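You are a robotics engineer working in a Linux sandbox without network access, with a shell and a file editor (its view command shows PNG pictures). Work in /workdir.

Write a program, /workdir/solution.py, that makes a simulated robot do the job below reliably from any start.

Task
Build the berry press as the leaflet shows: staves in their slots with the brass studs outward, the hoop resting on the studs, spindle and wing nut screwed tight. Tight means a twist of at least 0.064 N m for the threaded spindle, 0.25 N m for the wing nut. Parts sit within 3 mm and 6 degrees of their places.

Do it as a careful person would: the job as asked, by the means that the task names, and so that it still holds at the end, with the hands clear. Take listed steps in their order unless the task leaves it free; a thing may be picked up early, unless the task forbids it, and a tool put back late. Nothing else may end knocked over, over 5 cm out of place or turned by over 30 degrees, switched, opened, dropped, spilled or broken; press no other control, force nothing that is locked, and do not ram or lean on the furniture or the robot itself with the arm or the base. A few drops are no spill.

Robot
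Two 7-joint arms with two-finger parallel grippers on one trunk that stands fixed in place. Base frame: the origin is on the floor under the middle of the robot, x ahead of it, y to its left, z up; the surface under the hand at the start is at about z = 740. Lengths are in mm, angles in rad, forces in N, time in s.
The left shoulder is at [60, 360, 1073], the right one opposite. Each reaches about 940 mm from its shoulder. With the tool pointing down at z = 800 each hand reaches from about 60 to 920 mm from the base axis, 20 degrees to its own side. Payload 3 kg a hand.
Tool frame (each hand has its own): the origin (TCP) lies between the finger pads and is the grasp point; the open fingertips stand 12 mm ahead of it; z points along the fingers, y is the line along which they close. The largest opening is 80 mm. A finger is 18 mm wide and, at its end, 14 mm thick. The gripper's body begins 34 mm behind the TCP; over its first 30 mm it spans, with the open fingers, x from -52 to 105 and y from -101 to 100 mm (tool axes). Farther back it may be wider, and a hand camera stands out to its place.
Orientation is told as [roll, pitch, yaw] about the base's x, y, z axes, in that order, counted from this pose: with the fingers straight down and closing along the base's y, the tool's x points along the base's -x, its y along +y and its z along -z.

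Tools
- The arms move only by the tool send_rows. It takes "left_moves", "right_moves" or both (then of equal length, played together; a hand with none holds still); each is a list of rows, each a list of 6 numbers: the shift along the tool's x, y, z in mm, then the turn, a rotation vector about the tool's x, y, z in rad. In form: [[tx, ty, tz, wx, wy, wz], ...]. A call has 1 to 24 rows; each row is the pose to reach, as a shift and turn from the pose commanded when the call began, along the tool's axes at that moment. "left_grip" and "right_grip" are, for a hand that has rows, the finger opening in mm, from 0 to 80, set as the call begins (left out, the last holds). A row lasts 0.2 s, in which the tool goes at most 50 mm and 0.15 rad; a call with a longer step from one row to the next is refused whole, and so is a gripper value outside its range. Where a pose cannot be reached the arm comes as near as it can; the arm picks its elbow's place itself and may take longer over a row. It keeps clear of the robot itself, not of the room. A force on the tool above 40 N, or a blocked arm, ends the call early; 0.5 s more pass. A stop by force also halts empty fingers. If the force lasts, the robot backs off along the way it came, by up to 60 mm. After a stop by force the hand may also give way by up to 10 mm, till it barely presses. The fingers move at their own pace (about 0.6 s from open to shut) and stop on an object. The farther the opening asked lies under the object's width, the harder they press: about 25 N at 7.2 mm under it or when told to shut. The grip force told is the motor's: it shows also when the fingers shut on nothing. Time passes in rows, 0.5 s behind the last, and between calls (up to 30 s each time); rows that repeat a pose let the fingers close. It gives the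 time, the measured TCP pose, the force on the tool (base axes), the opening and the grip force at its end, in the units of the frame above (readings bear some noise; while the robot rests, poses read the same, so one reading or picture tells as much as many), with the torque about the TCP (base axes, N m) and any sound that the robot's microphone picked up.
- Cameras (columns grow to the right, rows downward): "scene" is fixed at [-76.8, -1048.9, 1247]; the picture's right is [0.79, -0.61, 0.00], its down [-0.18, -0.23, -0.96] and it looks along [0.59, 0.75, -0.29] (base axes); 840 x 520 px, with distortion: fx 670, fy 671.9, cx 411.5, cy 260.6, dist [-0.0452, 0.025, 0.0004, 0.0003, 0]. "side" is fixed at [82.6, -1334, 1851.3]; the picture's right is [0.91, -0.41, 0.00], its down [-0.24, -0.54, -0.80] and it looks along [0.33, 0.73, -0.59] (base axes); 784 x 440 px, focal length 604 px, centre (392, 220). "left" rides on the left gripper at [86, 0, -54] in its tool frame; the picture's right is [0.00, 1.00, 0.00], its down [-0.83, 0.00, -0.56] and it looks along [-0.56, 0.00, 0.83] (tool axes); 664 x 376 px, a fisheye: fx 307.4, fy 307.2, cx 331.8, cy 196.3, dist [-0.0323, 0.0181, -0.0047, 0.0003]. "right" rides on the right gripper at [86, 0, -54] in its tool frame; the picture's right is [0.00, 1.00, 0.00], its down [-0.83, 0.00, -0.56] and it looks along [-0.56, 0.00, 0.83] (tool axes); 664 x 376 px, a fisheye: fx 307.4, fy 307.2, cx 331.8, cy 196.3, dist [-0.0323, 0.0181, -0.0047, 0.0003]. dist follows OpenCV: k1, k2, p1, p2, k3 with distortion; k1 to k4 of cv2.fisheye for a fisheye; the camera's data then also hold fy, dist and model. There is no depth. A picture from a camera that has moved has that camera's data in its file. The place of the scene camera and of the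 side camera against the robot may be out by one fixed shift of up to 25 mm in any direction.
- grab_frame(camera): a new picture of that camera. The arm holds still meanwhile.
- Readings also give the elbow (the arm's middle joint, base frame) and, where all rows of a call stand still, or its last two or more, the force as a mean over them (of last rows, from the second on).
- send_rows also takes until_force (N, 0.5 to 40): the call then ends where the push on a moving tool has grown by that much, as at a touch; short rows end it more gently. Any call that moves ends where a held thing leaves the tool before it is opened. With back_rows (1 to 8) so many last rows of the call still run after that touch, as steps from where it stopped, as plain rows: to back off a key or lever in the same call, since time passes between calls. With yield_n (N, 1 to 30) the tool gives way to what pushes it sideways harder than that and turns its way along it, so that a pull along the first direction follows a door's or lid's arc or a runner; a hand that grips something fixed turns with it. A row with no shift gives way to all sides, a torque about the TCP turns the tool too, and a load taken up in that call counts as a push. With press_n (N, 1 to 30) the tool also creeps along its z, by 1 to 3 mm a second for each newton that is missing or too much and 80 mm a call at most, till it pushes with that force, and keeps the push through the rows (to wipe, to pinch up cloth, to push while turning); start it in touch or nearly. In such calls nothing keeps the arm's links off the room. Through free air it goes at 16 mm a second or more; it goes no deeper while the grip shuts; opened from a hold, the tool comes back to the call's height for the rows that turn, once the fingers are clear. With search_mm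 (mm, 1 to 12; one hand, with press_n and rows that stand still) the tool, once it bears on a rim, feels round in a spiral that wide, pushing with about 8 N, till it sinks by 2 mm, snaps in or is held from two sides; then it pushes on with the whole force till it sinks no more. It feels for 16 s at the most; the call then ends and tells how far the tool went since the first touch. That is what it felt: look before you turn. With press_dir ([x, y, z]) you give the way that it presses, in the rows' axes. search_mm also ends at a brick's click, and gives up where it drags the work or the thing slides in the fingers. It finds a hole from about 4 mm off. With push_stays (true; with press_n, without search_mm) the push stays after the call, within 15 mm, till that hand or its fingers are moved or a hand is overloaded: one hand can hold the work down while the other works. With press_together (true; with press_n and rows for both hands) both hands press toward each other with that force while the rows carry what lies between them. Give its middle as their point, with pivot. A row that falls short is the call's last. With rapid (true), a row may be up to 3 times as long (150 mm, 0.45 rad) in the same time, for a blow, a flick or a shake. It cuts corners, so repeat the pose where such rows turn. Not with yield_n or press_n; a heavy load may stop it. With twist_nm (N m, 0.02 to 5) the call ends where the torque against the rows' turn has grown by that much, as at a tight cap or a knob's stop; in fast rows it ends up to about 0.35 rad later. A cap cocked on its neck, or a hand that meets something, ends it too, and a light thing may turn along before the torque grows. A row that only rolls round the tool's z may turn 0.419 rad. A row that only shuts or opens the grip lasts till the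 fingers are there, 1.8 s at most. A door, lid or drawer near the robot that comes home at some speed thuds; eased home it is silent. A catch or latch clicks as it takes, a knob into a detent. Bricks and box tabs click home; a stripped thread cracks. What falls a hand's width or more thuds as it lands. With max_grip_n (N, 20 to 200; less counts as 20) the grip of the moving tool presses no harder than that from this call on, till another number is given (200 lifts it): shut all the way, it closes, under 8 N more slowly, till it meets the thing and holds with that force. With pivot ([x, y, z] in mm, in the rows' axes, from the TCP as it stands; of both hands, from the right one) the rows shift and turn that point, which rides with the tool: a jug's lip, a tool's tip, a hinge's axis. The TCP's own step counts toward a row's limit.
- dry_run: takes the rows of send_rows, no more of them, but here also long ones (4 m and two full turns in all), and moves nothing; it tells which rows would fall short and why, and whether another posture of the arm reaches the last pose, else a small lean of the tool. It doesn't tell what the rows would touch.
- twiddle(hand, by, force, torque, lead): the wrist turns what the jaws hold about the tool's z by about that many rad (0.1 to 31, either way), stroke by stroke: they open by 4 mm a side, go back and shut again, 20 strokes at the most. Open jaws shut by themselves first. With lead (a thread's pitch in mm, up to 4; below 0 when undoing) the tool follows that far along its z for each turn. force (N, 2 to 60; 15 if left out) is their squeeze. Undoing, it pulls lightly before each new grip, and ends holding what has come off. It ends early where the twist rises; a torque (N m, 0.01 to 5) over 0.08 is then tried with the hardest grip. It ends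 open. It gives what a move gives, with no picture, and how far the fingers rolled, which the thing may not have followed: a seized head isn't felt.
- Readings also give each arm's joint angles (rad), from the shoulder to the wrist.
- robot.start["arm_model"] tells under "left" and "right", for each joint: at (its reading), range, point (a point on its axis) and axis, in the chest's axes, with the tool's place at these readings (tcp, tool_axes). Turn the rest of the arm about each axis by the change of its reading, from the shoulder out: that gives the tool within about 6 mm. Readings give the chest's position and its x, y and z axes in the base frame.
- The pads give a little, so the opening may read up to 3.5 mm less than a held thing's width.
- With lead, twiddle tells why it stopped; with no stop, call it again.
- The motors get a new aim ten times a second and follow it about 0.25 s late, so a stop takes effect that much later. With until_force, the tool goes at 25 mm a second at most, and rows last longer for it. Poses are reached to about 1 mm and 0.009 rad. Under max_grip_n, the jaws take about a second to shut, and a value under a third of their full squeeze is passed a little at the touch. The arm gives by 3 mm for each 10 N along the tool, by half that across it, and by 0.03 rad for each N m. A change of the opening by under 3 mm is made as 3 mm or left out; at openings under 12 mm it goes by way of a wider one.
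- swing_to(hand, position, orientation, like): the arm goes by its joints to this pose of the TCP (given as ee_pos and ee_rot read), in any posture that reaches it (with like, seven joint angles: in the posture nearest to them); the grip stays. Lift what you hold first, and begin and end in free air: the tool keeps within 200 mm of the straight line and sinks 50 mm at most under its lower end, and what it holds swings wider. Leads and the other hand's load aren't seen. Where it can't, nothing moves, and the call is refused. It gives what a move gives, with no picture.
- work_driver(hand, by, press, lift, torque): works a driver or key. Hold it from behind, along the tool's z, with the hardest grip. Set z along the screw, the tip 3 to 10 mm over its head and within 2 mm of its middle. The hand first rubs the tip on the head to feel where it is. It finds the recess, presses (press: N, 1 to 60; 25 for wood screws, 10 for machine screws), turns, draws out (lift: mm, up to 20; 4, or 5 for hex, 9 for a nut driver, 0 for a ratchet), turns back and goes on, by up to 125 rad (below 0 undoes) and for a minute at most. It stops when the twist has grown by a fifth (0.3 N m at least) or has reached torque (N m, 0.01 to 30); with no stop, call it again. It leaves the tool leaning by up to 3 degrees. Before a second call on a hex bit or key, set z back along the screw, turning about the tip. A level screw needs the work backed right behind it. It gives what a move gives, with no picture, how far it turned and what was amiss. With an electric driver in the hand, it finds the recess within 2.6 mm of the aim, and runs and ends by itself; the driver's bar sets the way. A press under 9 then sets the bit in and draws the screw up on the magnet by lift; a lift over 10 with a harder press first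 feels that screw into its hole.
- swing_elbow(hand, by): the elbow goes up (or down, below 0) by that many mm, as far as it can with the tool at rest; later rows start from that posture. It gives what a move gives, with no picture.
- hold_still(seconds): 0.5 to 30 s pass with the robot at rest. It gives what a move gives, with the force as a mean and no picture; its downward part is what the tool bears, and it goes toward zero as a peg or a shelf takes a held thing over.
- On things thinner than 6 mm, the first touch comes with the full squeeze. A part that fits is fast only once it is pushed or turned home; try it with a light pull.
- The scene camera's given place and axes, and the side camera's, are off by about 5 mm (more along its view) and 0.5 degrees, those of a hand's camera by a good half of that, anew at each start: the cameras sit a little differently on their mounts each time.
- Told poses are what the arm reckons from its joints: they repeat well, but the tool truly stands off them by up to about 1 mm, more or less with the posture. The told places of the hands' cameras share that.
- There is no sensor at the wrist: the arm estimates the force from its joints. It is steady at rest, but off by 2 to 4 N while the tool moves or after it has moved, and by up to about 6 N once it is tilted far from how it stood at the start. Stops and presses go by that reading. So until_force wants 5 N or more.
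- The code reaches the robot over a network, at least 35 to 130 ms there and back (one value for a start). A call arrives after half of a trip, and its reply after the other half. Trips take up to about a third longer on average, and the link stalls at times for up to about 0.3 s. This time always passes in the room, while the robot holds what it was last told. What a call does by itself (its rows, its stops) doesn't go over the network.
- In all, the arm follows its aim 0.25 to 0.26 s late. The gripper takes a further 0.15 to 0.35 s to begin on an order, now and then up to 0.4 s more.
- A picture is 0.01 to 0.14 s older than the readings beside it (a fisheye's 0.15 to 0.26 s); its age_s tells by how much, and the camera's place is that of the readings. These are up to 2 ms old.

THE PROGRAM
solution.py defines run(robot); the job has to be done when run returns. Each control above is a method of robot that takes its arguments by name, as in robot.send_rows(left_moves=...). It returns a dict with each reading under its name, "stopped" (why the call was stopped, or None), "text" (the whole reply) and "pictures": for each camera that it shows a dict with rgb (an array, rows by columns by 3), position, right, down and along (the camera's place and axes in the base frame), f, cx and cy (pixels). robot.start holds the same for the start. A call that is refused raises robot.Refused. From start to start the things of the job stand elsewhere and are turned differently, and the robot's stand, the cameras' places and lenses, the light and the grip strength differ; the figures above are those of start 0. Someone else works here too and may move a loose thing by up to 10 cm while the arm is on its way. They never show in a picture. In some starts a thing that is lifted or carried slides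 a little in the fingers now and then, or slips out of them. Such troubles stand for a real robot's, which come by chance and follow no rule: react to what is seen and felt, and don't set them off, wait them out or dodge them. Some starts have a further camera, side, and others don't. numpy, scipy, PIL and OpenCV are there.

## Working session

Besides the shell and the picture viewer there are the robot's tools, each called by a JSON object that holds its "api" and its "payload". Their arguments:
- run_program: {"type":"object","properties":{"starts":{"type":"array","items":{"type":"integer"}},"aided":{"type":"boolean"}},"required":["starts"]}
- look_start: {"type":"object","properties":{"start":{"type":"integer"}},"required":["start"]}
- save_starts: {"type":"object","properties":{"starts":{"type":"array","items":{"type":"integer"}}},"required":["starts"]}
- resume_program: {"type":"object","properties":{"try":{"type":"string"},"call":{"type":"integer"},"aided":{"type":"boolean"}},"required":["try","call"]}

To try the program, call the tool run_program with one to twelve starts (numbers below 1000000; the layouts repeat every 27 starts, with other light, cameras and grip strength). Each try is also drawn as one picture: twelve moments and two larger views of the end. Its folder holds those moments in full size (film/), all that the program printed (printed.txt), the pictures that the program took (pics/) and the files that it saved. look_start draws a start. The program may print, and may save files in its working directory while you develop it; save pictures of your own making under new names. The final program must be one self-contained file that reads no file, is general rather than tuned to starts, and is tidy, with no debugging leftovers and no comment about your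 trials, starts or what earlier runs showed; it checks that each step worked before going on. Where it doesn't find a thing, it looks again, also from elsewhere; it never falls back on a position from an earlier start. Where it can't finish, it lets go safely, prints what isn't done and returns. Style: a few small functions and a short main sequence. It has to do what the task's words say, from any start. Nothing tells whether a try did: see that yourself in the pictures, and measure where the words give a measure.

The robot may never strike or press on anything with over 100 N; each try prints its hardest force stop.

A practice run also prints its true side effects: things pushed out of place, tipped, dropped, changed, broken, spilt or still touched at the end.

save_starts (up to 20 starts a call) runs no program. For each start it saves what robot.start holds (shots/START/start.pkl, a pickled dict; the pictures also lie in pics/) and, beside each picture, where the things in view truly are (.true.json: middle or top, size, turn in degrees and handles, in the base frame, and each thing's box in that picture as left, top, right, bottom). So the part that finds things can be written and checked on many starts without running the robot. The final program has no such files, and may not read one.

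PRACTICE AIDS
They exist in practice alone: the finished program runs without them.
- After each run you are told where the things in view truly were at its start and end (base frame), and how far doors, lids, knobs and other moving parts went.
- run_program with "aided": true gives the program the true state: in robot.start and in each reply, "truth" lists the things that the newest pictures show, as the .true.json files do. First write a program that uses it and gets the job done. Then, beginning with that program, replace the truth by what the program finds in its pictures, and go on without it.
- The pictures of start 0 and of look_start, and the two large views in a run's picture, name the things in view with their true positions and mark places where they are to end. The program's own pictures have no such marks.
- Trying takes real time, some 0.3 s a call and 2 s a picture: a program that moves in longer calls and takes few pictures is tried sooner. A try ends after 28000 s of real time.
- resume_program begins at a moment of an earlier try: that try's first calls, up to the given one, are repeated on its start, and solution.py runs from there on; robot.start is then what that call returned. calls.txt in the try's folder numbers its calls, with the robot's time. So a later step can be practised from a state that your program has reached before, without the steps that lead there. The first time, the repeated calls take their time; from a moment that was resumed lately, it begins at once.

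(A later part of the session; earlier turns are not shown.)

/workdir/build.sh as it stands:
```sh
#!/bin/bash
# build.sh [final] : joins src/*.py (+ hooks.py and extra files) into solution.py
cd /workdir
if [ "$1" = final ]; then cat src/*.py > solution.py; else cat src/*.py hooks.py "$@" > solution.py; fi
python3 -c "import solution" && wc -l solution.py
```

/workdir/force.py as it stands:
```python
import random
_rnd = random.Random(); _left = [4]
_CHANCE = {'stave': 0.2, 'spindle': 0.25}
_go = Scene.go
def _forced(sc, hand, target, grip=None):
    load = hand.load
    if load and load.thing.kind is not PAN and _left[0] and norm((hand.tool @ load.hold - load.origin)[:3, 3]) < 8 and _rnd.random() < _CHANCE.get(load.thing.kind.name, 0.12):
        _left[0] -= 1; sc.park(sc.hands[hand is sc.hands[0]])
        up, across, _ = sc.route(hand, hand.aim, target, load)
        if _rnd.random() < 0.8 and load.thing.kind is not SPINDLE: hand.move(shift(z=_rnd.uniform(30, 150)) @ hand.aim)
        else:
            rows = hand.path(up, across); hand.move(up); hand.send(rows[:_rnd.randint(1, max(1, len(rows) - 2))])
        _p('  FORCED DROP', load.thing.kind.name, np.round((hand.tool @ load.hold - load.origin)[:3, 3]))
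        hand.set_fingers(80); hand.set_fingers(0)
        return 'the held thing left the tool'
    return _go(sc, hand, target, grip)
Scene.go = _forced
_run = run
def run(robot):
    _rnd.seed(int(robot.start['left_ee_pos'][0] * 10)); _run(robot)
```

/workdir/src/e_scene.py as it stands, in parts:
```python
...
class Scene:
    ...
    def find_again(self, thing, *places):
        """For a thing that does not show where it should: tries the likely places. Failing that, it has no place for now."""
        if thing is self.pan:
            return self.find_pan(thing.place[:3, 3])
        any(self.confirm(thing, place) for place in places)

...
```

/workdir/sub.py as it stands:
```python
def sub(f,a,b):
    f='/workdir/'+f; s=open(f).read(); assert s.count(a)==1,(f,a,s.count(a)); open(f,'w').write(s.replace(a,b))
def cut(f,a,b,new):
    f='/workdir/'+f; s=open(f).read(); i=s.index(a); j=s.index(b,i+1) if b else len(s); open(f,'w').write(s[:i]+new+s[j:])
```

{"api": "run_program", "payload": {"starts": [220,222,223,225,226,229,231,235], "aided": true}}

```text
start 220: the program crashed; ended at 428 s after 194 calls; force stops 0; side effects: none; picture: runs/038_start220/film.png
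truly, at the start (base frame, mm): berry press pan middle [791.0, 60.0, 767.0], turned -90.0 degrees; oak stave middle [650.0, 420.0, 800.0], turned -91.0 degrees; oak stave middle [649.0, 368.0, 800.0], turned -91.0 degrees; oak stave middle [648.0, 316.0, 800.0], turned -91.0 degrees; oak stave middle [648.0, 264.0, 800.0], turned -91.0 degrees; oak stave middle [647.0, 212.0, 800.0], turned -91.0 degrees; oak stave middle [710.0, 419.0, 800.0], turned -91.0 degrees; oak stave middle [709.0, 367.0, 800.0], turned -91.0 degrees; oak stave middle [708.0, 315.0, 800.0], turned -91.0 degrees; oak stave middle [708.0, 263.0, 800.0], turned -91.0 degrees; oak stave middle [707.0, 211.0, 800.0], turned -91.0 degrees; steel hoop middle [834.0, 314.0, 758.0], turned -91.0 degrees; strainer disc middle [850.0, -99.0, 761.0], turned 13.0 degrees; return spring middle [657.0, -173.0, 778.0], turned -95.0 degrees; pressure plate middle [744.0, -132.0, 765.0], turned -91.0 degrees; dark spacer middle [862.0, -235.0, 758.0], turned -91.0 degrees
truly, at the end (base frame, mm): berry press pan middle [641.0, 54.0, 767.0], turned -90.0 degrees; oak stave middle [650.0, 420.0, 800.0], turned -91.0 degrees; oak stave middle [649.0, 368.0, 800.0], turned -91.0 degrees; oak stave middle [648.0, 316.0, 800.0], turned -91.0 degrees; oak stave middle [648.0, 264.0, 800.0], turned -91.0 degrees; oak stave middle [647.0, 225.0, 801.0], turned -91.0 degrees; oak stave middle [604.0, 37.0, 824.0], turned -72.0 degrees; oak stave middle [709.0, 367.0, 800.0], turned -91.0 degrees; oak stave middle [708.0, 315.0, 800.0], turned -91.0 degrees; oak stave middle [708.0, 263.0, 800.0], turned -91.0 degrees; oak stave middle [707.0, 211.0, 800.0], turned -91.0 degrees; steel hoop middle [834.0, 314.0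, 758.0], turned -91.0 degrees; strainer disc middle [657.0, 54.0, 785.0], turned -12.0 degrees; return spring middle [656.0, 53.0, 824.0], turned -113.0 degrees; pressure plate middle [744.0, -132.0, 765.0], turned -91.0 degrees; dark spacer middle [862.0, -235.0, 758.0], turned -91.0 degrees
Traceback (most recent call last):
  File "solution.py", line 1447, in run
    _rnd.seed(int(robot.start['left_ee_pos'][0] * 10)); _run(robot)
                                                        ~~~~^^^^^^^
  File "solution.py", line 1327, in run
    build(scene)
    ~~~~~^^^^^^^
  File "solution.py", line 1316, in build
    thing = fit_part(scene, [thing for thing in scene.things if thing.kind is kind and thing not in scene.fitted], seat)
  File "solution.py", line 1412, in fit_part
    _save(scene); _p('=== %s' % things[0].kind.name); out = _fit_part(scene, things, *a, **k); _save(scene); return out
                                                            ~~~~~~~~~^^^^^^^^^^^^^^^^^^^^^^^^
  File "solution.py", line 1204, in fit_part
    scene.find_again(thing, thing.place) if held else recover(scene, thing, origin)
                                                      ~~~~~~~^^^^^^^^^^^^^^^^^^^^^^
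  File "solution.py", line 1085, in recover
    scene.find_again(thing, *[below] * (norm((below - origin)[:2, 3]) > 50), origin)
                             ~~~~~~~~^~~~~~~~~~~~~~~~~~~~~~~~~~~~~~~~~~~~~~
TypeError: can't multiply sequence by non-int of type 'numpy.bool'

start 222: the program crashed; ended at 558 s after 269 calls; force stops 0; side effects: none; picture: runs/038_start222/film.png
truly, at the start (base frame, mm): berry press pan middle [841.0, 0.0, 767.0], turned -88.0 degrees; oak stave middle [639.0, 364.0, 800.0], turned -92.0 degrees; oak stave middle [637.0, 312.0, 800.0], turned -92.0 degrees; oak stave middle [636.0, 260.0, 800.0], turned -92.0 degrees; oak stave middle [634.0, 208.0, 800.0], turned -92.0 degrees; oak stave middle [633.0, 156.0, 800.0], turned -92.0 degrees; oak stave middle [699.0, 362.0, 800.0], turned -92.0 degrees; oak stave middle [697.0, 310.0, 800.0], turned -92.0 degrees; oak stave middle [696.0, 258.0, 800.0], turned -92.0 degrees; oak stave middle [694.0, 206.0, 800.0], turned -92.0 degrees; oak stave middle [693.0, 154.0, 800.0], turned -92.0 degrees; steel hoop middle [822.0, 254.0, 758.0], turned -92.0 degrees; strainer disc middle [844.0, -191.0, 761.0], turned -92.0 degrees; return spring middle [559.0, -368.0, 751.0], turned 86.0 degrees; pressure plate middle [724.0, -190.0, 765.0], turned -92.0 degrees; dark spacer middle [841.0, -294.0, 758.0], turned -92.0 degrees
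truly, at the end (base frame, mm): berry press pan middle [627.0, 24.0, 767.0], turned -89.0 degrees; oak stave middle [639.0, 364.0, 800.0], turned -92.0 degrees; oak stave middle [637.0, 312.0, 800.0], turned -92.0 degrees; oak stave middle [636.0, 260.0, 800.0], turned -92.0 degrees; oak stave middle [643.0, -31.0, 824.0], turned 1.0 degrees; oak stave middle [591.0, 6.0, 824.0], turned -71.0 degrees; oak stave middle [698.0, 349.0, 801.0], turned -92.0 degrees; oak stave middle [697.0, 311.0, 800.0], turned -92.0 degrees; oak stave middle [696.0, 258.0, 800.0], turned -92.0 degrees; oak stave middle [694.0, 206.0, 800.0], turned -92.0 degrees; oak stave middle [695.0, 8.0, 824.0], turned 73.0 degrees; steel hoop middle [822.0, 254.0, 758.0], turned -92.0 degrees; strainer disc middle [642.0, 24.0, 785.0], turned -113.0 degrees; return spring middle [642.0, 23.0, 824.0], turned -92.0 degrees; pressure plate middle [724.0, -190.0, 765.0], turned -92.0 degrees; dark spacer middle [841.0, -294.0, 758.0], turned -92.0 degrees
Traceback (most recent call last):
  File "solution.py", line 1447, in run
    _rnd.seed(int(robot.start['left_ee_pos'][0] * 10)); _run(robot)
                                                        ~~~~^^^^^^^
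  File "solution.py", line 1327, in run
    build(scene)
    ~~~~~^^^^^^^
  File "solution.py", line 1316, in build
    thing = fit_part(scene, [thing for thing in scene.things if thing.kind is kind and thing not in scene.fitted], seat)
  File "solution.py", line 1412, in fit_part
    _save(scene); _p('=== %s' % things[0].kind.name); out = _fit_part(scene, things, *a, **k); _save(scene); return out
                                                            ~~~~~~~~~^^^^^^^^^^^^^^^^^^^^^^^^
  File "solution.py", line 1204, in fit_part
    scene.find_again(thing, thing.place) if held else recover(scene, thing, origin)
                                                      ~~~~~~~^^^^^^^^^^^^^^^^^^^^^^
  File "solution.py", line 1085, in recover
    scene.find_again(thing, *[below] * (norm((below - origin)[:2, 3]) > 50), origin)
                             ~~~~~~~~^~~~~~~~~~~~~~~~~~~~~~~~~~~~~~~~~~~~~~
TypeError: can't multiply sequence by non-int of type 'numpy.bool'

start 223: the program crashed; ended at 578 s after 280 calls; force stops 0; side effects: none; picture: runs/038_start223/film.png
truly, at the start (base frame, mm): berry press pan middle [833.0, -36.0, 767.0], turned -92.0 degrees; oak stave middle [629.0, 321.0, 800.0], turned -90.0 degrees; oak stave middle [629.0, 269.0, 800.0], turned -90.0 degrees; oak stave middle [629.0, 217.0, 800.0], turned -90.0 degrees; oak stave middle [628.0, 165.0, 800.0], turned -90.0 degrees; oak stave middle [628.0, 113.0, 800.0], turned -90.0 degrees; oak stave middle [689.0, 320.0, 800.0], turned -90.0 degrees; oak stave middle [689.0, 268.0, 800.0], turned -90.0 degrees; oak stave middle [689.0, 216.0, 800.0], turned -90.0 degrees; oak stave middle [688.0, 164.0, 800.0], turned -90.0 degrees; oak stave middle [688.0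, 112.0, 800.0], turned -90.0 degrees; steel hoop middle [815.0, 215.0, 758.0], turned -90.0 degrees; strainer disc middle [919.0, -242.0, 758.0], turned 92.0 degrees; return spring middle [674.0, -492.0, 751.0], turned -177.0 degrees; pressure plate middle [689.0, -202.0, 765.0], turned 84.0 degrees; dark spacer middle [838.0, -474.0, 753.0], turned -117.0 degrees
truly, at the end (base frame, mm): berry press pan middle [625.0, -17.0, 767.0], turned -91.0 degrees; oak stave middle [629.0, 321.0, 800.0], turned -90.0 degrees; oak stave middle [629.0, 269.0, 800.0], turned -90.0 degrees; oak stave middle [629.0, 217.0, 800.0], turned -90.0 degrees; oak stave middle [693.0, -34.0, 824.0], turned 71.0 degrees; oak stave middle [640.0, -72.0, 824.0], turned -1.0 degrees; oak stave middle [724.0, 441.0, 749.0], turned -77.0 degrees; oak stave middle [698.0, 269.0, 801.0], turned -90.0 degrees; oak stave middle [689.0, 216.0, 800.0], turned -90.0 degrees; oak stave middle [688.0, 164.0, 800.0], turned -90.0 degrees; oak stave middle [588.0, -33.0, 824.0], turned -73.0 degrees; steel hoop middle [815.0, 215.0, 758.0], turned -90.0 degrees; strainer disc middle [640.0, -16.0, 785.0], turned 25.0 degrees; return spring middle [641.0, -18.0, 824.0], turned 21.0 degrees; pressure plate middle [689.0, -202.0, 765.0], turned 84.0 degrees; dark spacer middle [838.0, -474.0, 753.0], turned -117.0 degrees
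Traceback (most recent call last):
  File "solution.py", line 1447, in run
    _rnd.seed(int(robot.start['left_ee_pos'][0] * 10)); _run(robot)
                                                        ~~~~^^^^^^^
  File "solution.py", line 1327, in run
    build(scene)
    ~~~~~^^^^^^^
  File "solution.py", line 1316, in build
    thing = fit_part(scene, [thing for thing in scene.things if thing.kind is kind and thing not in scene.fitted], seat)
  File "solution.py", line 1412, in fit_part
    _save(scene); _p('=== %s' % things[0].kind.name); out = _fit_part(scene, things, *a, **k); _save(scene); return out
                                                            ~~~~~~~~~^^^^^^^^^^^^^^^^^^^^^^^^
  File "solution.py", line 1204, in fit_part
    scene.find_again(thing, thing.place) if held else recover(scene, thing, origin)
                                                      ~~~~~~~^^^^^^^^^^^^^^^^^^^^^^
  File "solution.py", line 1085, in recover
    scene.find_again(thing, *[below] * (norm((below - origin)[:2, 3]) > 50), origin)
                             ~~~~~~~~^~~~~~~~~~~~~~~~~~~~~~~~~~~~~~~~~~~~~~
TypeError: can't multiply sequence by non-int of type 'numpy.bool'

start 225: the program crashed; ended at 177 s after 92 calls; force stops 0; side effects: none; picture: runs/038_start225/film.png
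truly, at the start (base frame, mm): berry press pan middle [812.0, -47.0, 767.0], turned -93.0 degrees; oak stave middle [614.0, 314.0, 800.0], turned -90.0 degrees; oak stave middle [614.0, 262.0, 800.0], turned -90.0 degrees; oak stave middle [614.0, 210.0, 800.0], turned -90.0 degrees; oak stave middle [615.0, 158.0, 800.0], turned -90.0 degrees; oak stave middle [615.0, 106.0, 800.0], turned -90.0 degrees; oak stave middle [674.0, 314.0, 800.0], turned -90.0 degrees; oak stave middle [674.0, 262.0, 800.0], turned -90.0 degrees; oak stave middle [674.0, 210.0, 800.0], turned -90.0 degrees; oak stave middle [675.0, 158.0, 800.0], turned -90.0 degrees; oak stave middle [675.0, 106.0, 800.0], turned -90.0 degrees; steel hoop middle [800.0, 211.0, 758.0], turned -90.0 degrees; strainer disc middle [824.0, -210.0, 761.0], turned 102.0 degrees; return spring middle [740.0, -459.0, 778.0], turned -123.0 degrees; pressure plate middle [604.0, -214.0, 765.0], turned 179.0 degrees; dark spacer middle [839.0, -337.0, 758.0], turned -90.0 degrees
truly, at the end (base frame, mm): berry press pan middle [613.0, -22.0, 767.0], turned -93.0 degrees; oak stave middle [614.0, 314.0, 800.0], turned -90.0 degrees; oak stave middle [614.0, 262.0, 800.0], turned -90.0 degrees; oak stave middle [614.0, 210.0, 800.0], turned -90.0 degrees; oak stave middle [615.0, 158.0, 800.0], turned -90.0 degrees; oak stave middle [615.0, 106.0, 800.0], turned -90.0 degrees; oak stave middle [674.0, 314.0, 800.0], turned -90.0 degrees; oak stave middle [674.0, 262.0, 800.0], turned -90.0 degrees; oak stave middle [674.0, 210.0, 800.0], turned -90.0 degrees; oak stave middle [675.0, 158.0, 800.0], turned -90.0 degrees; oak stave middle [675.0, 106.0, 800.0], turned -90.0 degrees; steel hoop middle [800.0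, 211.0, 758.0], turned -90.0 degrees; strainer disc middle [824.0, -210.0, 761.0], turned 102.0 degrees; return spring middle [740.0, -459.0, 778.0], turned -123.0 degrees; pressure plate middle [604.0, -214.0, 765.0], turned 179.0 degrees; dark spacer middle [839.0, -337.0, 758.0], turned -90.0 degrees
Traceback (most recent call last):
  File "solution.py", line 1447, in run
    _rnd.seed(int(robot.start['left_ee_pos'][0] * 10)); _run(robot)
                                                        ~~~~^^^^^^^
  File "solution.py", line 1327, in run
    build(scene)
    ~~~~~^^^^^^^
  File "solution.py", line 1316, in build
    thing = fit_part(scene, [thing for thing in scene.things if thing.kind is kind and thing not in scene.fitted], seat)
  File "solution.py", line 1412, in fit_part
    _save(scene); _p('=== %s' % things[0].kind.name); out = _fit_part(scene, things, *a, **k); _save(scene); return out
                                                            ~~~~~~~~~^^^^^^^^^^^^^^^^^^^^^^^^
  File "solution.py", line 1204, in fit_part
    scene.find_again(thing, thing.place) if held else recover(scene, thing, origin)
                                                      ~~~~~~~^^^^^^^^^^^^^^^^^^^^^^
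  File "solution.py", line 1085, in recover
    scene.find_again(thing, *[below] * (norm((below - origin)[:2, 3]) > 50), origin)
                             ~~~~~~~~^~~~~~~~~~~~~~~~~~~~~~~~~~~~~~~~~~~~~~
TypeError: can't multiply sequence by non-int of type 'numpy.bool'

start 226: the program crashed; ended at 614 s after 319 calls; force stops 0; side effects: none; picture: runs/038_start226/film.png
truly, at the start (base frame, mm): berry press pan middle [818.0, -47.0, 767.0], turned -89.0 degrees; oak stave middle [664.0, 340.0, 800.0], turned -93.0 degrees; oak stave middle [661.0, 288.0, 800.0], turned -93.0 degrees; oak stave middle [658.0, 236.0, 800.0], turned -93.0 degrees; oak stave middle [655.0, 184.0, 800.0], turned -93.0 degrees; oak stave middle [653.0, 132.0, 800.0], turned -93.0 degrees; oak stave middle [724.0, 337.0, 800.0], turned -93.0 degrees; oak stave middle [721.0, 285.0, 800.0], turned -93.0 degrees; oak stave middle [718.0, 233.0, 800.0], turned -93.0 degrees; oak stave middle [715.0, 181.0, 800.0], turned -93.0 degrees; oak stave middle [712.0, 129.0, 800.0], turned -93.0 degrees; steel hoop middle [844.0, 226.0, 758.0], turned -93.0 degrees; strainer disc middle [855.0, -220.0, 761.0], turned -93.0 degrees; return spring middle [635.0, -324.0, 778.0], turned -108.0 degrees; pressure plate middle [735.0, -216.0, 765.0], turned -93.0 degrees; dark spacer middle [849.0, -323.0, 758.0], turned -93.0 degrees
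truly, at the end (base frame, mm): berry press pan middle [642.0, 0.0, 767.0], turned -96.0 degrees; oak stave middle [694.0, 39.0, 824.0], turned 138.0 degrees; oak stave middle [660.0, 288.0, 800.0], turned -93.0 degrees; oak stave middle [658.0, 236.0, 800.0], turned -93.0 degrees; oak stave middle [708.0, -23.0, 824.0], turned 66.0 degrees; oak stave middle [652.0, -57.0, 824.0], turned -6.0 degrees; oak stave middle [604.0, -14.0, 824.0], turned -78.0 degrees; oak stave middle [630.0, 45.0, 824.0], turned -150.0 degrees; oak stave middle [718.0, 233.0, 800.0], turned -93.0 degrees; oak stave middle [715.0, 181.0, 800.0], turned -93.0 degrees; oak stave middle [712.0, 129.0, 800.0], turned -93.0 degrees; steel hoop middle [844.0, 226.0, 758.0], turned -93.0 degrees; strainer disc middle [658.0, -3.0, 785.0], turned -118.0 degrees; return spring middle [658.0, -1.0, 824.0], turned -110.0 degrees; pressure plate middle [735.0, -216.0, 765.0], turned -93.0 degrees; dark spacer middle [849.0, -323.0, 758.0], turned -93.0 degrees
Traceback (most recent call last):
  File "solution.py", line 1447, in run
    _rnd.seed(int(robot.start['left_ee_pos'][0] * 10)); _run(robot)
                                                        ~~~~^^^^^^^
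  File "solution.py", line 1327, in run
    build(scene)
    ~~~~~^^^^^^^
  File "solution.py", line 1316, in build
    thing = fit_part(scene, [thing for thing in scene.things if thing.kind is kind and thing not in scene.fitted], seat)
  File "solution.py", line 1412, in fit_part
    _save(scene); _p('=== %s' % things[0].kind.name); out = _fit_part(scene, things, *a, **k); _save(scene); return out
                                                            ~~~~~~~~~^^^^^^^^^^^^^^^^^^^^^^^^
  File "solution.py", line 1204, in fit_part
    scene.find_again(thing, thing.place) if held else recover(scene, thing, origin)
                                                      ~~~~~~~^^^^^^^^^^^^^^^^^^^^^^
  File "solution.py", line 1085, in recover
    scene.find_again(thing, *[below] * (norm((below - origin)[:2, 3]) > 50), origin)
                             ~~~~~~~~^~~~~~~~~~~~~~~~~~~~~~~~~~~~~~~~~~~~~~
TypeError: can't multiply sequence by non-int of type 'numpy.bool'

start 229: the program crashed; ended at 162 s after 82 calls; force stops 0; side effects: none; picture: runs/038_start229/film.png
truly, at the start (base frame, mm): berry press pan middle [826.0, 32.0, 767.0], turned -92.0 degrees; oak stave middle [614.0, 419.0, 800.0], turned -90.0 degrees; oak stave middle [614.0, 367.0, 800.0], turned -90.0 degrees; oak stave middle [614.0, 315.0, 800.0], turned -90.0 degrees; oak stave middle [614.0, 263.0, 800.0], turned -90.0 degrees; oak stave middle [614.0, 211.0, 800.0], turned -90.0 degrees; oak stave middle [674.0, 419.0, 800.0], turned -90.0 degrees; oak stave middle [674.0, 367.0, 800.0], turned -90.0 degrees; oak stave middle [674.0, 315.0, 800.0], turned -90.0 degrees; oak stave middle [674.0, 263.0, 800.0], turned -90.0 degrees; oak stave middle [674.0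, 211.0, 800.0], turned -90.0 degrees; steel hoop middle [800.0, 315.0, 758.0], turned -90.0 degrees; strainer disc middle [835.0, -130.0, 761.0], turned -90.0 degrees; return spring middle [606.0, -245.0, 778.0], turned 105.0 degrees; pressure plate middle [715.0, -132.0, 765.0], turned -90.0 degrees; dark spacer middle [790.0, -375.0, 753.0], turned -125.0 degrees
truly, at the end (base frame, mm): berry press pan middle [611.0, 51.0, 767.0], turned -91.0 degrees; oak stave middle [614.0, 419.0, 800.0], turned -90.0 degrees; oak stave middle [614.0, 367.0, 800.0], turned -90.0 degrees; oak stave middle [614.0, 315.0, 800.0], turned -90.0 degrees; oak stave middle [614.0, 263.0, 800.0], turned -90.0 degrees; oak stave middle [614.0, 211.0, 800.0], turned -90.0 degrees; oak stave middle [674.0, 419.0, 800.0], turned -90.0 degrees; oak stave middle [674.0, 367.0, 800.0], turned -90.0 degrees; oak stave middle [674.0, 315.0, 800.0], turned -90.0 degrees; oak stave middle [674.0, 263.0, 800.0], turned -90.0 degrees; oak stave middle [674.0, 211.0, 800.0], turned -90.0 degrees; steel hoop middle [800.0, 315.0, 758.0], turned -90.0 degrees; strainer disc middle [835.0, -130.0, 761.0], turned -90.0 degrees; return spring middle [606.0, -245.0, 778.0], turned 105.0 degrees; pressure plate middle [715.0, -132.0, 765.0], turned -90.0 degrees; dark spacer middle [790.0, -375.0, 753.0], turned -125.0 degrees
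Traceback (most recent call last):
  File "solution.py", line 1447, in run
    _rnd.seed(int(robot.start['left_ee_pos'][0] * 10)); _run(robot)
                                                        ~~~~^^^^^^^
  File "solution.py", line 1327, in run
    build(scene)
    ~~~~~^^^^^^^
  File "solution.py", line 1316, in build
    thing = fit_part(scene, [thing for thing in scene.things if thing.kind is kind and thing not in scene.fitted], seat)
  File "solution.py", line 1412, in fit_part
    _save(scene); _p('=== %s' % things[0].kind.name); out = _fit_part(scene, things, *a, **k); _save(scene); return out
                                                            ~~~~~~~~~^^^^^^^^^^^^^^^^^^^^^^^^
  File "solution.py", line 1204, in fit_part
    scene.find_again(thing, thing.place) if held else recover(scene, thing, origin)
                                                      ~~~~~~~^^^^^^^^^^^^^^^^^^^^^^
  File "solution.py", line 1085, in recover
    scene.find_again(thing, *[below] * (norm((below - origin)[:2, 3]) > 50), origin)
                             ~~~~~~~~^~~~~~~~~~~~~~~~~~~~~~~~~~~~~~~~~~~~~~
TypeError: can't multiply sequence by non-int of type 'numpy.bool'

start 231: the program crashed; ended at 182 s after 107 calls; force stops 0; side effects: none; picture: runs/038_start231/film.png
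truly, at the start (base frame, mm): berry press pan middle [817.0, -39.0, 767.0], turned -93.0 degrees; oak stave middle [614.0, 319.0, 800.0], turned -90.0 degrees; oak stave middle [614.0, 267.0, 800.0], turned -90.0 degrees; oak stave middle [614.0, 215.0, 800.0], turned -90.0 degrees; oak stave middle [614.0, 163.0, 800.0], turned -90.0 degrees; oak stave middle [614.0, 111.0, 800.0], turned -90.0 degrees; oak stave middle [674.0, 319.0, 800.0], turned -90.0 degrees; oak stave middle [674.0, 267.0, 800.0], turned -90.0 degrees; oak stave middle [674.0, 215.0, 800.0], turned -90.0 degrees; oak stave middle [674.0, 163.0, 800.0], turned -90.0 degrees; oak stave middle [674.0, 111.0, 800.0], turned -90.0 degrees; steel hoop middle [800.0, 215.0, 758.0], turned -90.0 degrees; strainer disc middle [898.0, -204.0, 759.0], turned 156.0 degrees; return spring middle [591.0, -365.0, 778.0], turned 37.0 degrees; pressure plate middle [715.0, -232.0, 765.0], turned -90.0 degrees; dark spacer middle [823.0, -474.0, 753.0], turned -99.0 degrees
truly, at the end (base frame, mm): berry press pan middle [611.0, -16.0, 767.0], turned -94.0 degrees; oak stave middle [614.0, 319.0, 800.0], turned -90.0 degrees; oak stave middle [614.0, 267.0, 800.0], turned -90.0 degrees; oak stave middle [614.0, 215.0, 800.0], turned -90.0 degrees; oak stave middle [614.0, 163.0, 800.0], turned -90.0 degrees; oak stave middle [614.0, 111.0, 800.0], turned -90.0 degrees; oak stave middle [674.0, 319.0, 800.0], turned -90.0 degrees; oak stave middle [674.0, 267.0, 800.0], turned -90.0 degrees; oak stave middle [674.0, 215.0, 800.0], turned -90.0 degrees; oak stave middle [674.0, 163.0, 800.0], turned -90.0 degrees; oak stave middle [674.0, 111.0, 800.0], turned -90.0 degrees; steel hoop middle [800.0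, 215.0, 758.0], turned -90.0 degrees; strainer disc middle [898.0, -204.0, 759.0], turned 156.0 degrees; return spring middle [591.0, -365.0, 778.0], turned 37.0 degrees; pressure plate middle [715.0, -232.0, 765.0], turned -90.0 degrees; dark spacer middle [823.0, -474.0, 753.0], turned -99.0 degrees
Traceback (most recent call last):
  File "solution.py", line 1447, in run
    _rnd.seed(int(robot.start['left_ee_pos'][0] * 10)); _run(robot)
                                                        ~~~~^^^^^^^
  File "solution.py", line 1327, in run
    build(scene)
    ~~~~~^^^^^^^
  File "solution.py", line 1316, in build
    thing = fit_part(scene, [thing for thing in scene.things if thing.kind is kind and thing not in scene.fitted], seat)
  File "solution.py", line 1412, in fit_part
    _save(scene); _p('=== %s' % things[0].kind.name); out = _fit_part(scene, things, *a, **k); _save(scene); return out
                                                            ~~~~~~~~~^^^^^^^^^^^^^^^^^^^^^^^^
  File "solution.py", line 1204, in fit_part
    scene.find_again(thing, thing.place) if held else recover(scene, thing, origin)
                                                      ~~~~~~~^^^^^^^^^^^^^^^^^^^^^^
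  File "solution.py", line 1085, in recover
    scene.find_again(thing, *[below] * (norm((below - origin)[:2, 3]) > 50), origin)
                             ~~~~~~~~^~~~~~~~~~~~~~~~~~~~~~~~~~~~~~~~~~~~~~
TypeError: can't multiply sequence by non-int of type 'numpy.bool'

start 235: the program crashed; ended at 581 s after 306 calls; force stops 0; side effects: none; picture: runs/038_start235/film.png
truly, at the start (base frame, mm): berry press pan middle [790.0, 34.0, 767.0], turned -90.0 degrees; oak stave middle [605.0, 404.0, 800.0], turned -89.0 degrees; oak stave middle [606.0, 352.0, 800.0], turned -89.0 degrees; oak stave middle [606.0, 300.0, 800.0], turned -89.0 degrees; oak stave middle [607.0, 248.0, 800.0], turned -89.0 degrees; oak stave middle [608.0, 196.0, 800.0], turned -89.0 degrees; oak stave middle [665.0, 405.0, 800.0], turned -89.0 degrees; oak stave middle [666.0, 353.0, 800.0], turned -89.0 degrees; oak stave middle [666.0, 301.0, 800.0], turned -89.0 degrees; oak stave middle [667.0, 249.0, 800.0], turned -89.0 degrees; oak stave middle [668.0, 197.0, 800.0], turned -89.0 degrees; steel hoop middle [792.0, 304.0, 758.0], turned -89.0 degrees; strainer disc middle [917.0, -140.0, 757.0], turned -92.0 degrees; return spring middle [762.0, -108.0, 778.0], turned 93.0 degrees; pressure plate middle [581.0, -96.0, 764.0], turned 33.0 degrees; dark spacer middle [837.0, -244.0, 758.0], turned -89.0 degrees
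truly, at the end (base frame, mm): berry press pan middle [605.0, 59.0, 767.0], turned -91.0 degrees; oak stave middle [605.0, 404.0, 800.0], turned -89.0 degrees; oak stave middle [606.0, 352.0, 800.0], turned -89.0 degrees; oak stave middle [606.0, 300.0, 800.0], turned -89.0 degrees; oak stave middle [607.0, 248.0, 800.0], turned -89.0 degrees; oak stave middle [620.0, 4.0, 824.0], turned -1.0 degrees; oak stave middle [568.0, 42.0, 824.0], turned -73.0 degrees; oak stave middle [673.0, 41.0, 824.0], turned 71.0 degrees; oak stave middle [710.0, 250.0, 759.0], turned 6.0 degrees; oak stave middle [667.0, 250.0, 800.0], turned -89.0 degrees; oak stave middle [677.0, 197.0, 801.0], turned -89.0 degrees; steel hoop middle [792.0, 304.0, 758.0], turned -89.0 degrees; strainer disc middle [621.0, 58.0, 785.0], turned -146.0 degrees; return spring middle [620.0, 58.0, 824.0], turned 83.0 degrees; pressure plate middle [581.0, -96.0, 764.0], turned 33.0 degrees; dark spacer middle [837.0, -244.0, 758.0], turned -89.0 degrees
Traceback (most recent call last):
  File "solution.py", line 1447, in run
    _rnd.seed(int(robot.start['left_ee_pos'][0] * 10)); _run(robot)
                                                        ~~~~^^^^^^^
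  File "solution.py", line 1327, in run
    build(scene)
    ~~~~~^^^^^^^
  File "solution.py", line 1316, in build
    thing = fit_part(scene, [thing for thing in scene.things if thing.kind is kind and thing not in scene.fitted], seat)
  File "solution.py", line 1412, in fit_part
    _save(scene); _p('=== %s' % things[0].kind.name); out = _fit_part(scene, things, *a, **k); _save(scene); return out
                                                            ~~~~~~~~~^^^^^^^^^^^^^^^^^^^^^^^^
  File "solution.py", line 1204, in fit_part
    scene.find_again(thing, thing.place) if held else recover(scene, thing, origin)
                                                      ~~~~~~~^^^^^^^^^^^^^^^^^^^^^^
  File "solution.py", line 1085, in recover
    scene.find_again(thing, *[below] * (norm((below - origin)[:2, 3]) > 50), origin)
                             ~~~~~~~~^~~~~~~~~~~~~~~~~~~~~~~~~~~~~~~~~~~~~~
TypeError: can't multiply sequence by non-int of type 'numpy.bool'
```

```bash
cd /workdir && python3 - <<'E'
from sub import sub
sub('src/g_work.py','''    scene.find_again(thing, *[below] * (norm((below - origin)[:2, 3]) > 50), origin)''','''    scene.find_again(thing, *([below, origin] if norm((below - origin)[:2, 3]) > 50 else [origin]))''')
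E
./build.sh force.py
```

```text
1447 solution.py
```

{"api": "run_program", "payload": {"starts": [220,223,225,235], "aided": true}}

```text
start 220: the program ran to its end; ended at 1466 s after 971 calls; force stops 1, the hardest at 40 N; side effects: none; picture: runs/039_start220/film.png
truly, at the start (base frame, mm): berry press pan middle [791.0, 60.0, 767.0], turned -90.0 degrees; oak stave middle [650.0, 420.0, 800.0], turned -91.0 degrees; oak stave middle [649.0, 368.0, 800.0], turned -91.0 degrees; oak stave middle [648.0, 316.0, 800.0], turned -91.0 degrees; oak stave middle [648.0, 264.0, 800.0], turned -91.0 degrees; oak stave middle [647.0, 212.0, 800.0], turned -91.0 degrees; oak stave middle [710.0, 419.0, 800.0], turned -91.0 degrees; oak stave middle [709.0, 367.0, 800.0], turned -91.0 degrees; oak stave middle [708.0, 315.0, 800.0], turned -91.0 degrees; oak stave middle [708.0, 263.0, 800.0], turned -91.0 degrees; oak stave middle [707.0, 211.0, 800.0], turned -91.0 degrees; steel hoop middle [834.0, 314.0, 758.0], turned -91.0 degrees; strainer disc middle [850.0, -99.0, 761.0], turned 13.0 degrees; return spring middle [657.0, -173.0, 778.0], turned -95.0 degrees; pressure plate middle [744.0, -132.0, 765.0], turned -91.0 degrees; dark spacer middle [862.0, -235.0, 758.0], turned -91.0 degrees
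truly, at the end (base frame, mm): berry press pan middle [640.0, 54.0, 767.0], turned -91.0 degrees; oak stave middle [706.0, 37.0, 824.0], turned 71.0 degrees; oak stave middle [584.0, 298.0, 749.0], turned -180.0 degrees; oak stave middle [559.0, 225.0, 749.0], turned -177.0 degrees; oak stave middle [682.0, 480.0, 790.0], turned 29.0 degrees; oak stave middle [655.0, -2.0, 824.0], turned -1.0 degrees; oak stave middle [603.0, 38.0, 824.0], turned -73.0 degrees; oak stave middle [715.0, 407.0, 774.0], turned 126.0 degrees; oak stave middle [689.0, 97.0, 824.0], turned 143.0 degrees; oak stave middle [625.0, 99.0, 824.0], turned -145.0 degrees; oak stave middle [623.0, 10.0, 824.0], turned -37.0 degrees; steel hoop middle [833.0, 313.0, 758.0], turned -91.0 degrees; strainer disc middle [656.0, 53.0, 785.0], turned -13.0 degrees; return spring middle [656.0, 54.0, 824.0], turned -105.0 degrees; pressure plate middle [744.0, -132.0, 765.0], turned -91.0 degrees; dark spacer middle [862.0, -235.0, 758.0], turned -91.0 degrees
Not finished: the stave does not stay in its place. Still to fit: 4 x stave, 1 x hoop, 1 x pressure plate, 2 x spacer, 1 x washer, 1 x wing nut

start 223: the program ran to its end; ended at 1187 s after 651 calls; force stops 0; side effects: none; picture: runs/039_start223/film.png
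truly, at the start (base frame, mm): berry press pan middle [833.0, -36.0, 767.0], turned -92.0 degrees; oak stave middle [629.0, 321.0, 800.0], turned -90.0 degrees; oak stave middle [629.0, 269.0, 800.0], turned -90.0 degrees; oak stave middle [629.0, 217.0, 800.0], turned -90.0 degrees; oak stave middle [628.0, 165.0, 800.0], turned -90.0 degrees; oak stave middle [628.0, 113.0, 800.0], turned -90.0 degrees; oak stave middle [689.0, 320.0, 800.0], turned -90.0 degrees; oak stave middle [689.0, 268.0, 800.0], turned -90.0 degrees; oak stave middle [689.0, 216.0, 800.0], turned -90.0 degrees; oak stave middle [688.0, 164.0, 800.0], turned -90.0 degrees; oak stave middle [688.0, 112.0, 800.0], turned -90.0 degrees; steel hoop middle [815.0, 215.0, 758.0], turned -90.0 degrees; strainer disc middle [919.0, -242.0, 758.0], turned 92.0 degrees; return spring middle [674.0, -492.0, 751.0], turned -177.0 degrees; pressure plate middle [689.0, -202.0, 765.0], turned 84.0 degrees; dark spacer middle [838.0, -474.0, 753.0], turned -117.0 degrees
truly, at the end (base frame, mm): berry press pan middle [624.0, -17.0, 767.0], turned -90.0 degrees; oak stave middle [607.0, -61.0, 824.0], turned -36.0 degrees; oak stave middle [672.0, -61.0, 824.0], turned 36.0 degrees; oak stave middle [692.0, -34.0, 824.0], turned 72.0 degrees; oak stave middle [640.0, -72.0, 824.0], turned 0.0 degrees; oak stave middle [587.0, -33.0, 824.0], turned -72.0 degrees; oak stave middle [672.0, 28.0, 824.0], turned 144.0 degrees; oak stave middle [608.0, 28.0, 824.0], turned -144.0 degrees; oak stave middle [692.0, 0.0, 824.0], turned 108.0 degrees; oak stave middle [639.0, 38.0, 824.0], turned -180.0 degrees; oak stave middle [768.0, 61.0, 757.0], turned -143.0 degrees; steel hoop middle [815.0, 215.0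, 758.0], turned -90.0 degrees; strainer disc middle [640.0, -18.0, 785.0], turned 27.0 degrees; return spring middle [640.0, -18.0, 824.0], turned 23.0 degrees; pressure plate middle [689.0, -202.0, 765.0], turned 84.0 degrees; dark spacer middle [838.0, -474.0, 753.0], turned -117.0 degrees
Not finished: no hand can get at the stave. Still to fit: 1 x stave, 1 x hoop, 1 x pressure plate, 2 x spacer, 1 x washer, 1 x wing nut

start 225: the program ran to its end; ended at 1562 s after 837 calls; force stops 0; side effects: none; picture: runs/039_start225/film.png
truly, at the start (base frame, mm): berry press pan middle [812.0, -47.0, 767.0], turned -93.0 degrees; oak stave middle [614.0, 314.0, 800.0], turned -90.0 degrees; oak stave middle [614.0, 262.0, 800.0], turned -90.0 degrees; oak stave middle [614.0, 210.0, 800.0], turned -90.0 degrees; oak stave middle [615.0, 158.0, 800.0], turned -90.0 degrees; oak stave middle [615.0, 106.0, 800.0], turned -90.0 degrees; oak stave middle [674.0, 314.0, 800.0], turned -90.0 degrees; oak stave middle [674.0, 262.0, 800.0], turned -90.0 degrees; oak stave middle [674.0, 210.0, 800.0], turned -90.0 degrees; oak stave middle [675.0, 158.0, 800.0], turned -90.0 degrees; oak stave middle [675.0, 106.0, 800.0], turned -90.0 degrees; steel hoop middle [800.0, 211.0, 758.0], turned -90.0 degrees; strainer disc middle [824.0, -210.0, 761.0], turned 102.0 degrees; return spring middle [740.0, -459.0, 778.0], turned -123.0 degrees; pressure plate middle [604.0, -214.0, 765.0], turned 179.0 degrees; dark spacer middle [839.0, -337.0, 758.0], turned -90.0 degrees
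truly, at the end (base frame, mm): berry press pan middle [614.0, -23.0, 767.0], turned -93.0 degrees; oak stave middle [683.0, -9.0, 824.0], turned 105.0 degrees; oak stave middle [632.0, 32.0, 824.0], turned 177.0 degrees; oak stave middle [578.0, -4.0, 824.0], turned -112.0 degrees; oak stave middle [627.0, -78.0, 824.0], turned -3.0 degrees; oak stave middle [577.0, -39.0, 824.0], turned -75.0 degrees; oak stave middle [664.0, 20.0, 824.0], turned 142.0 degrees; oak stave middle [600.0, 22.0, 824.0], turned -147.0 degrees; oak stave middle [660.0, -69.0, 824.0], turned 33.0 degrees; oak stave middle [596.0, -67.0, 824.0], turned -39.0 degrees; oak stave middle [681.0, -43.0, 824.0], turned 69.0 degrees; steel hoop middle [629.0, -23.0, 860.0], turned -93.0 degrees; strainer disc middle [630.0, -24.0, 785.0], turned 78.0 degrees; return spring middle [630.0, -24.0, 824.0], turned -138.0 degrees; pressure plate middle [629.0, -24.0, 867.0], turned -138.0 degrees; dark spacer middle [630.0, -23.0, 906.0], turned -70.0 degrees

start 235: the program ran to its end; ended at 1450 s after 622 calls; force stops 0; side effects: bp stave0 on the floor; picture: runs/039_start235/film.png
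truly, at the start (base frame, mm): berry press pan middle [790.0, 34.0, 767.0], turned -90.0 degrees; oak stave middle [605.0, 404.0, 800.0], turned -89.0 degrees; oak stave middle [606.0, 352.0, 800.0], turned -89.0 degrees; oak stave middle [606.0, 300.0, 800.0], turned -89.0 degrees; oak stave middle [607.0, 248.0, 800.0], turned -89.0 degrees; oak stave middle [608.0, 196.0, 800.0], turned -89.0 degrees; oak stave middle [665.0, 405.0, 800.0], turned -89.0 degrees; oak stave middle [666.0, 353.0, 800.0], turned -89.0 degrees; oak stave middle [666.0, 301.0, 800.0], turned -89.0 degrees; oak stave middle [667.0, 249.0, 800.0], turned -89.0 degrees; oak stave middle [668.0, 197.0, 800.0], turned -89.0 degrees; steel hoop middle [792.0, 304.0, 758.0], turned -89.0 degrees; strainer disc middle [917.0, -140.0, 757.0], turned -92.0 degrees; return spring middle [762.0, -108.0, 778.0], turned 93.0 degrees; pressure plate middle [581.0, -96.0, 764.0], turned 33.0 degrees; dark spacer middle [837.0, -244.0, 758.0], turned -89.0 degrees
truly, at the end (base frame, mm): berry press pan middle [606.0, 59.0, 767.0], turned -91.0 degrees; oak stave middle [200.0, 246.0, 9.0], turned 164.0 degrees; oak stave middle [588.0, 14.0, 824.0], turned -37.0 degrees; oak stave middle [653.0, 14.0, 824.0], turned 35.0 degrees; oak stave middle [590.0, 103.0, 824.0], turned -145.0 degrees; oak stave middle [621.0, 3.0, 824.0], turned -1.0 degrees; oak stave middle [569.0, 42.0, 824.0], turned -72.0 degrees; oak stave middle [673.0, 40.0, 824.0], turned 71.0 degrees; oak stave middle [680.0, 122.0, 753.0], turned -126.0 degrees; oak stave middle [654.0, 103.0, 824.0], turned 143.0 degrees; oak stave middle [674.0, 75.0, 824.0], turned 107.0 degrees; steel hoop middle [792.0, 304.0, 758.0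], turned -89.0 degrees; strainer disc middle [622.0, 59.0, 785.0], turned -142.0 degrees; return spring middle [622.0, 57.0, 824.0], turned 84.0 degrees; pressure plate middle [581.0, -96.0, 764.0], turned 33.0 degrees; dark spacer middle [837.0, -244.0, 758.0], turned -89.0 degrees
Not finished: the stave is nowhere to be seen. Still to fit: 2 x stave, 1 x hoop, 1 x pressure plate, 2 x spacer, 1 x washer, 1 x wing nut
```

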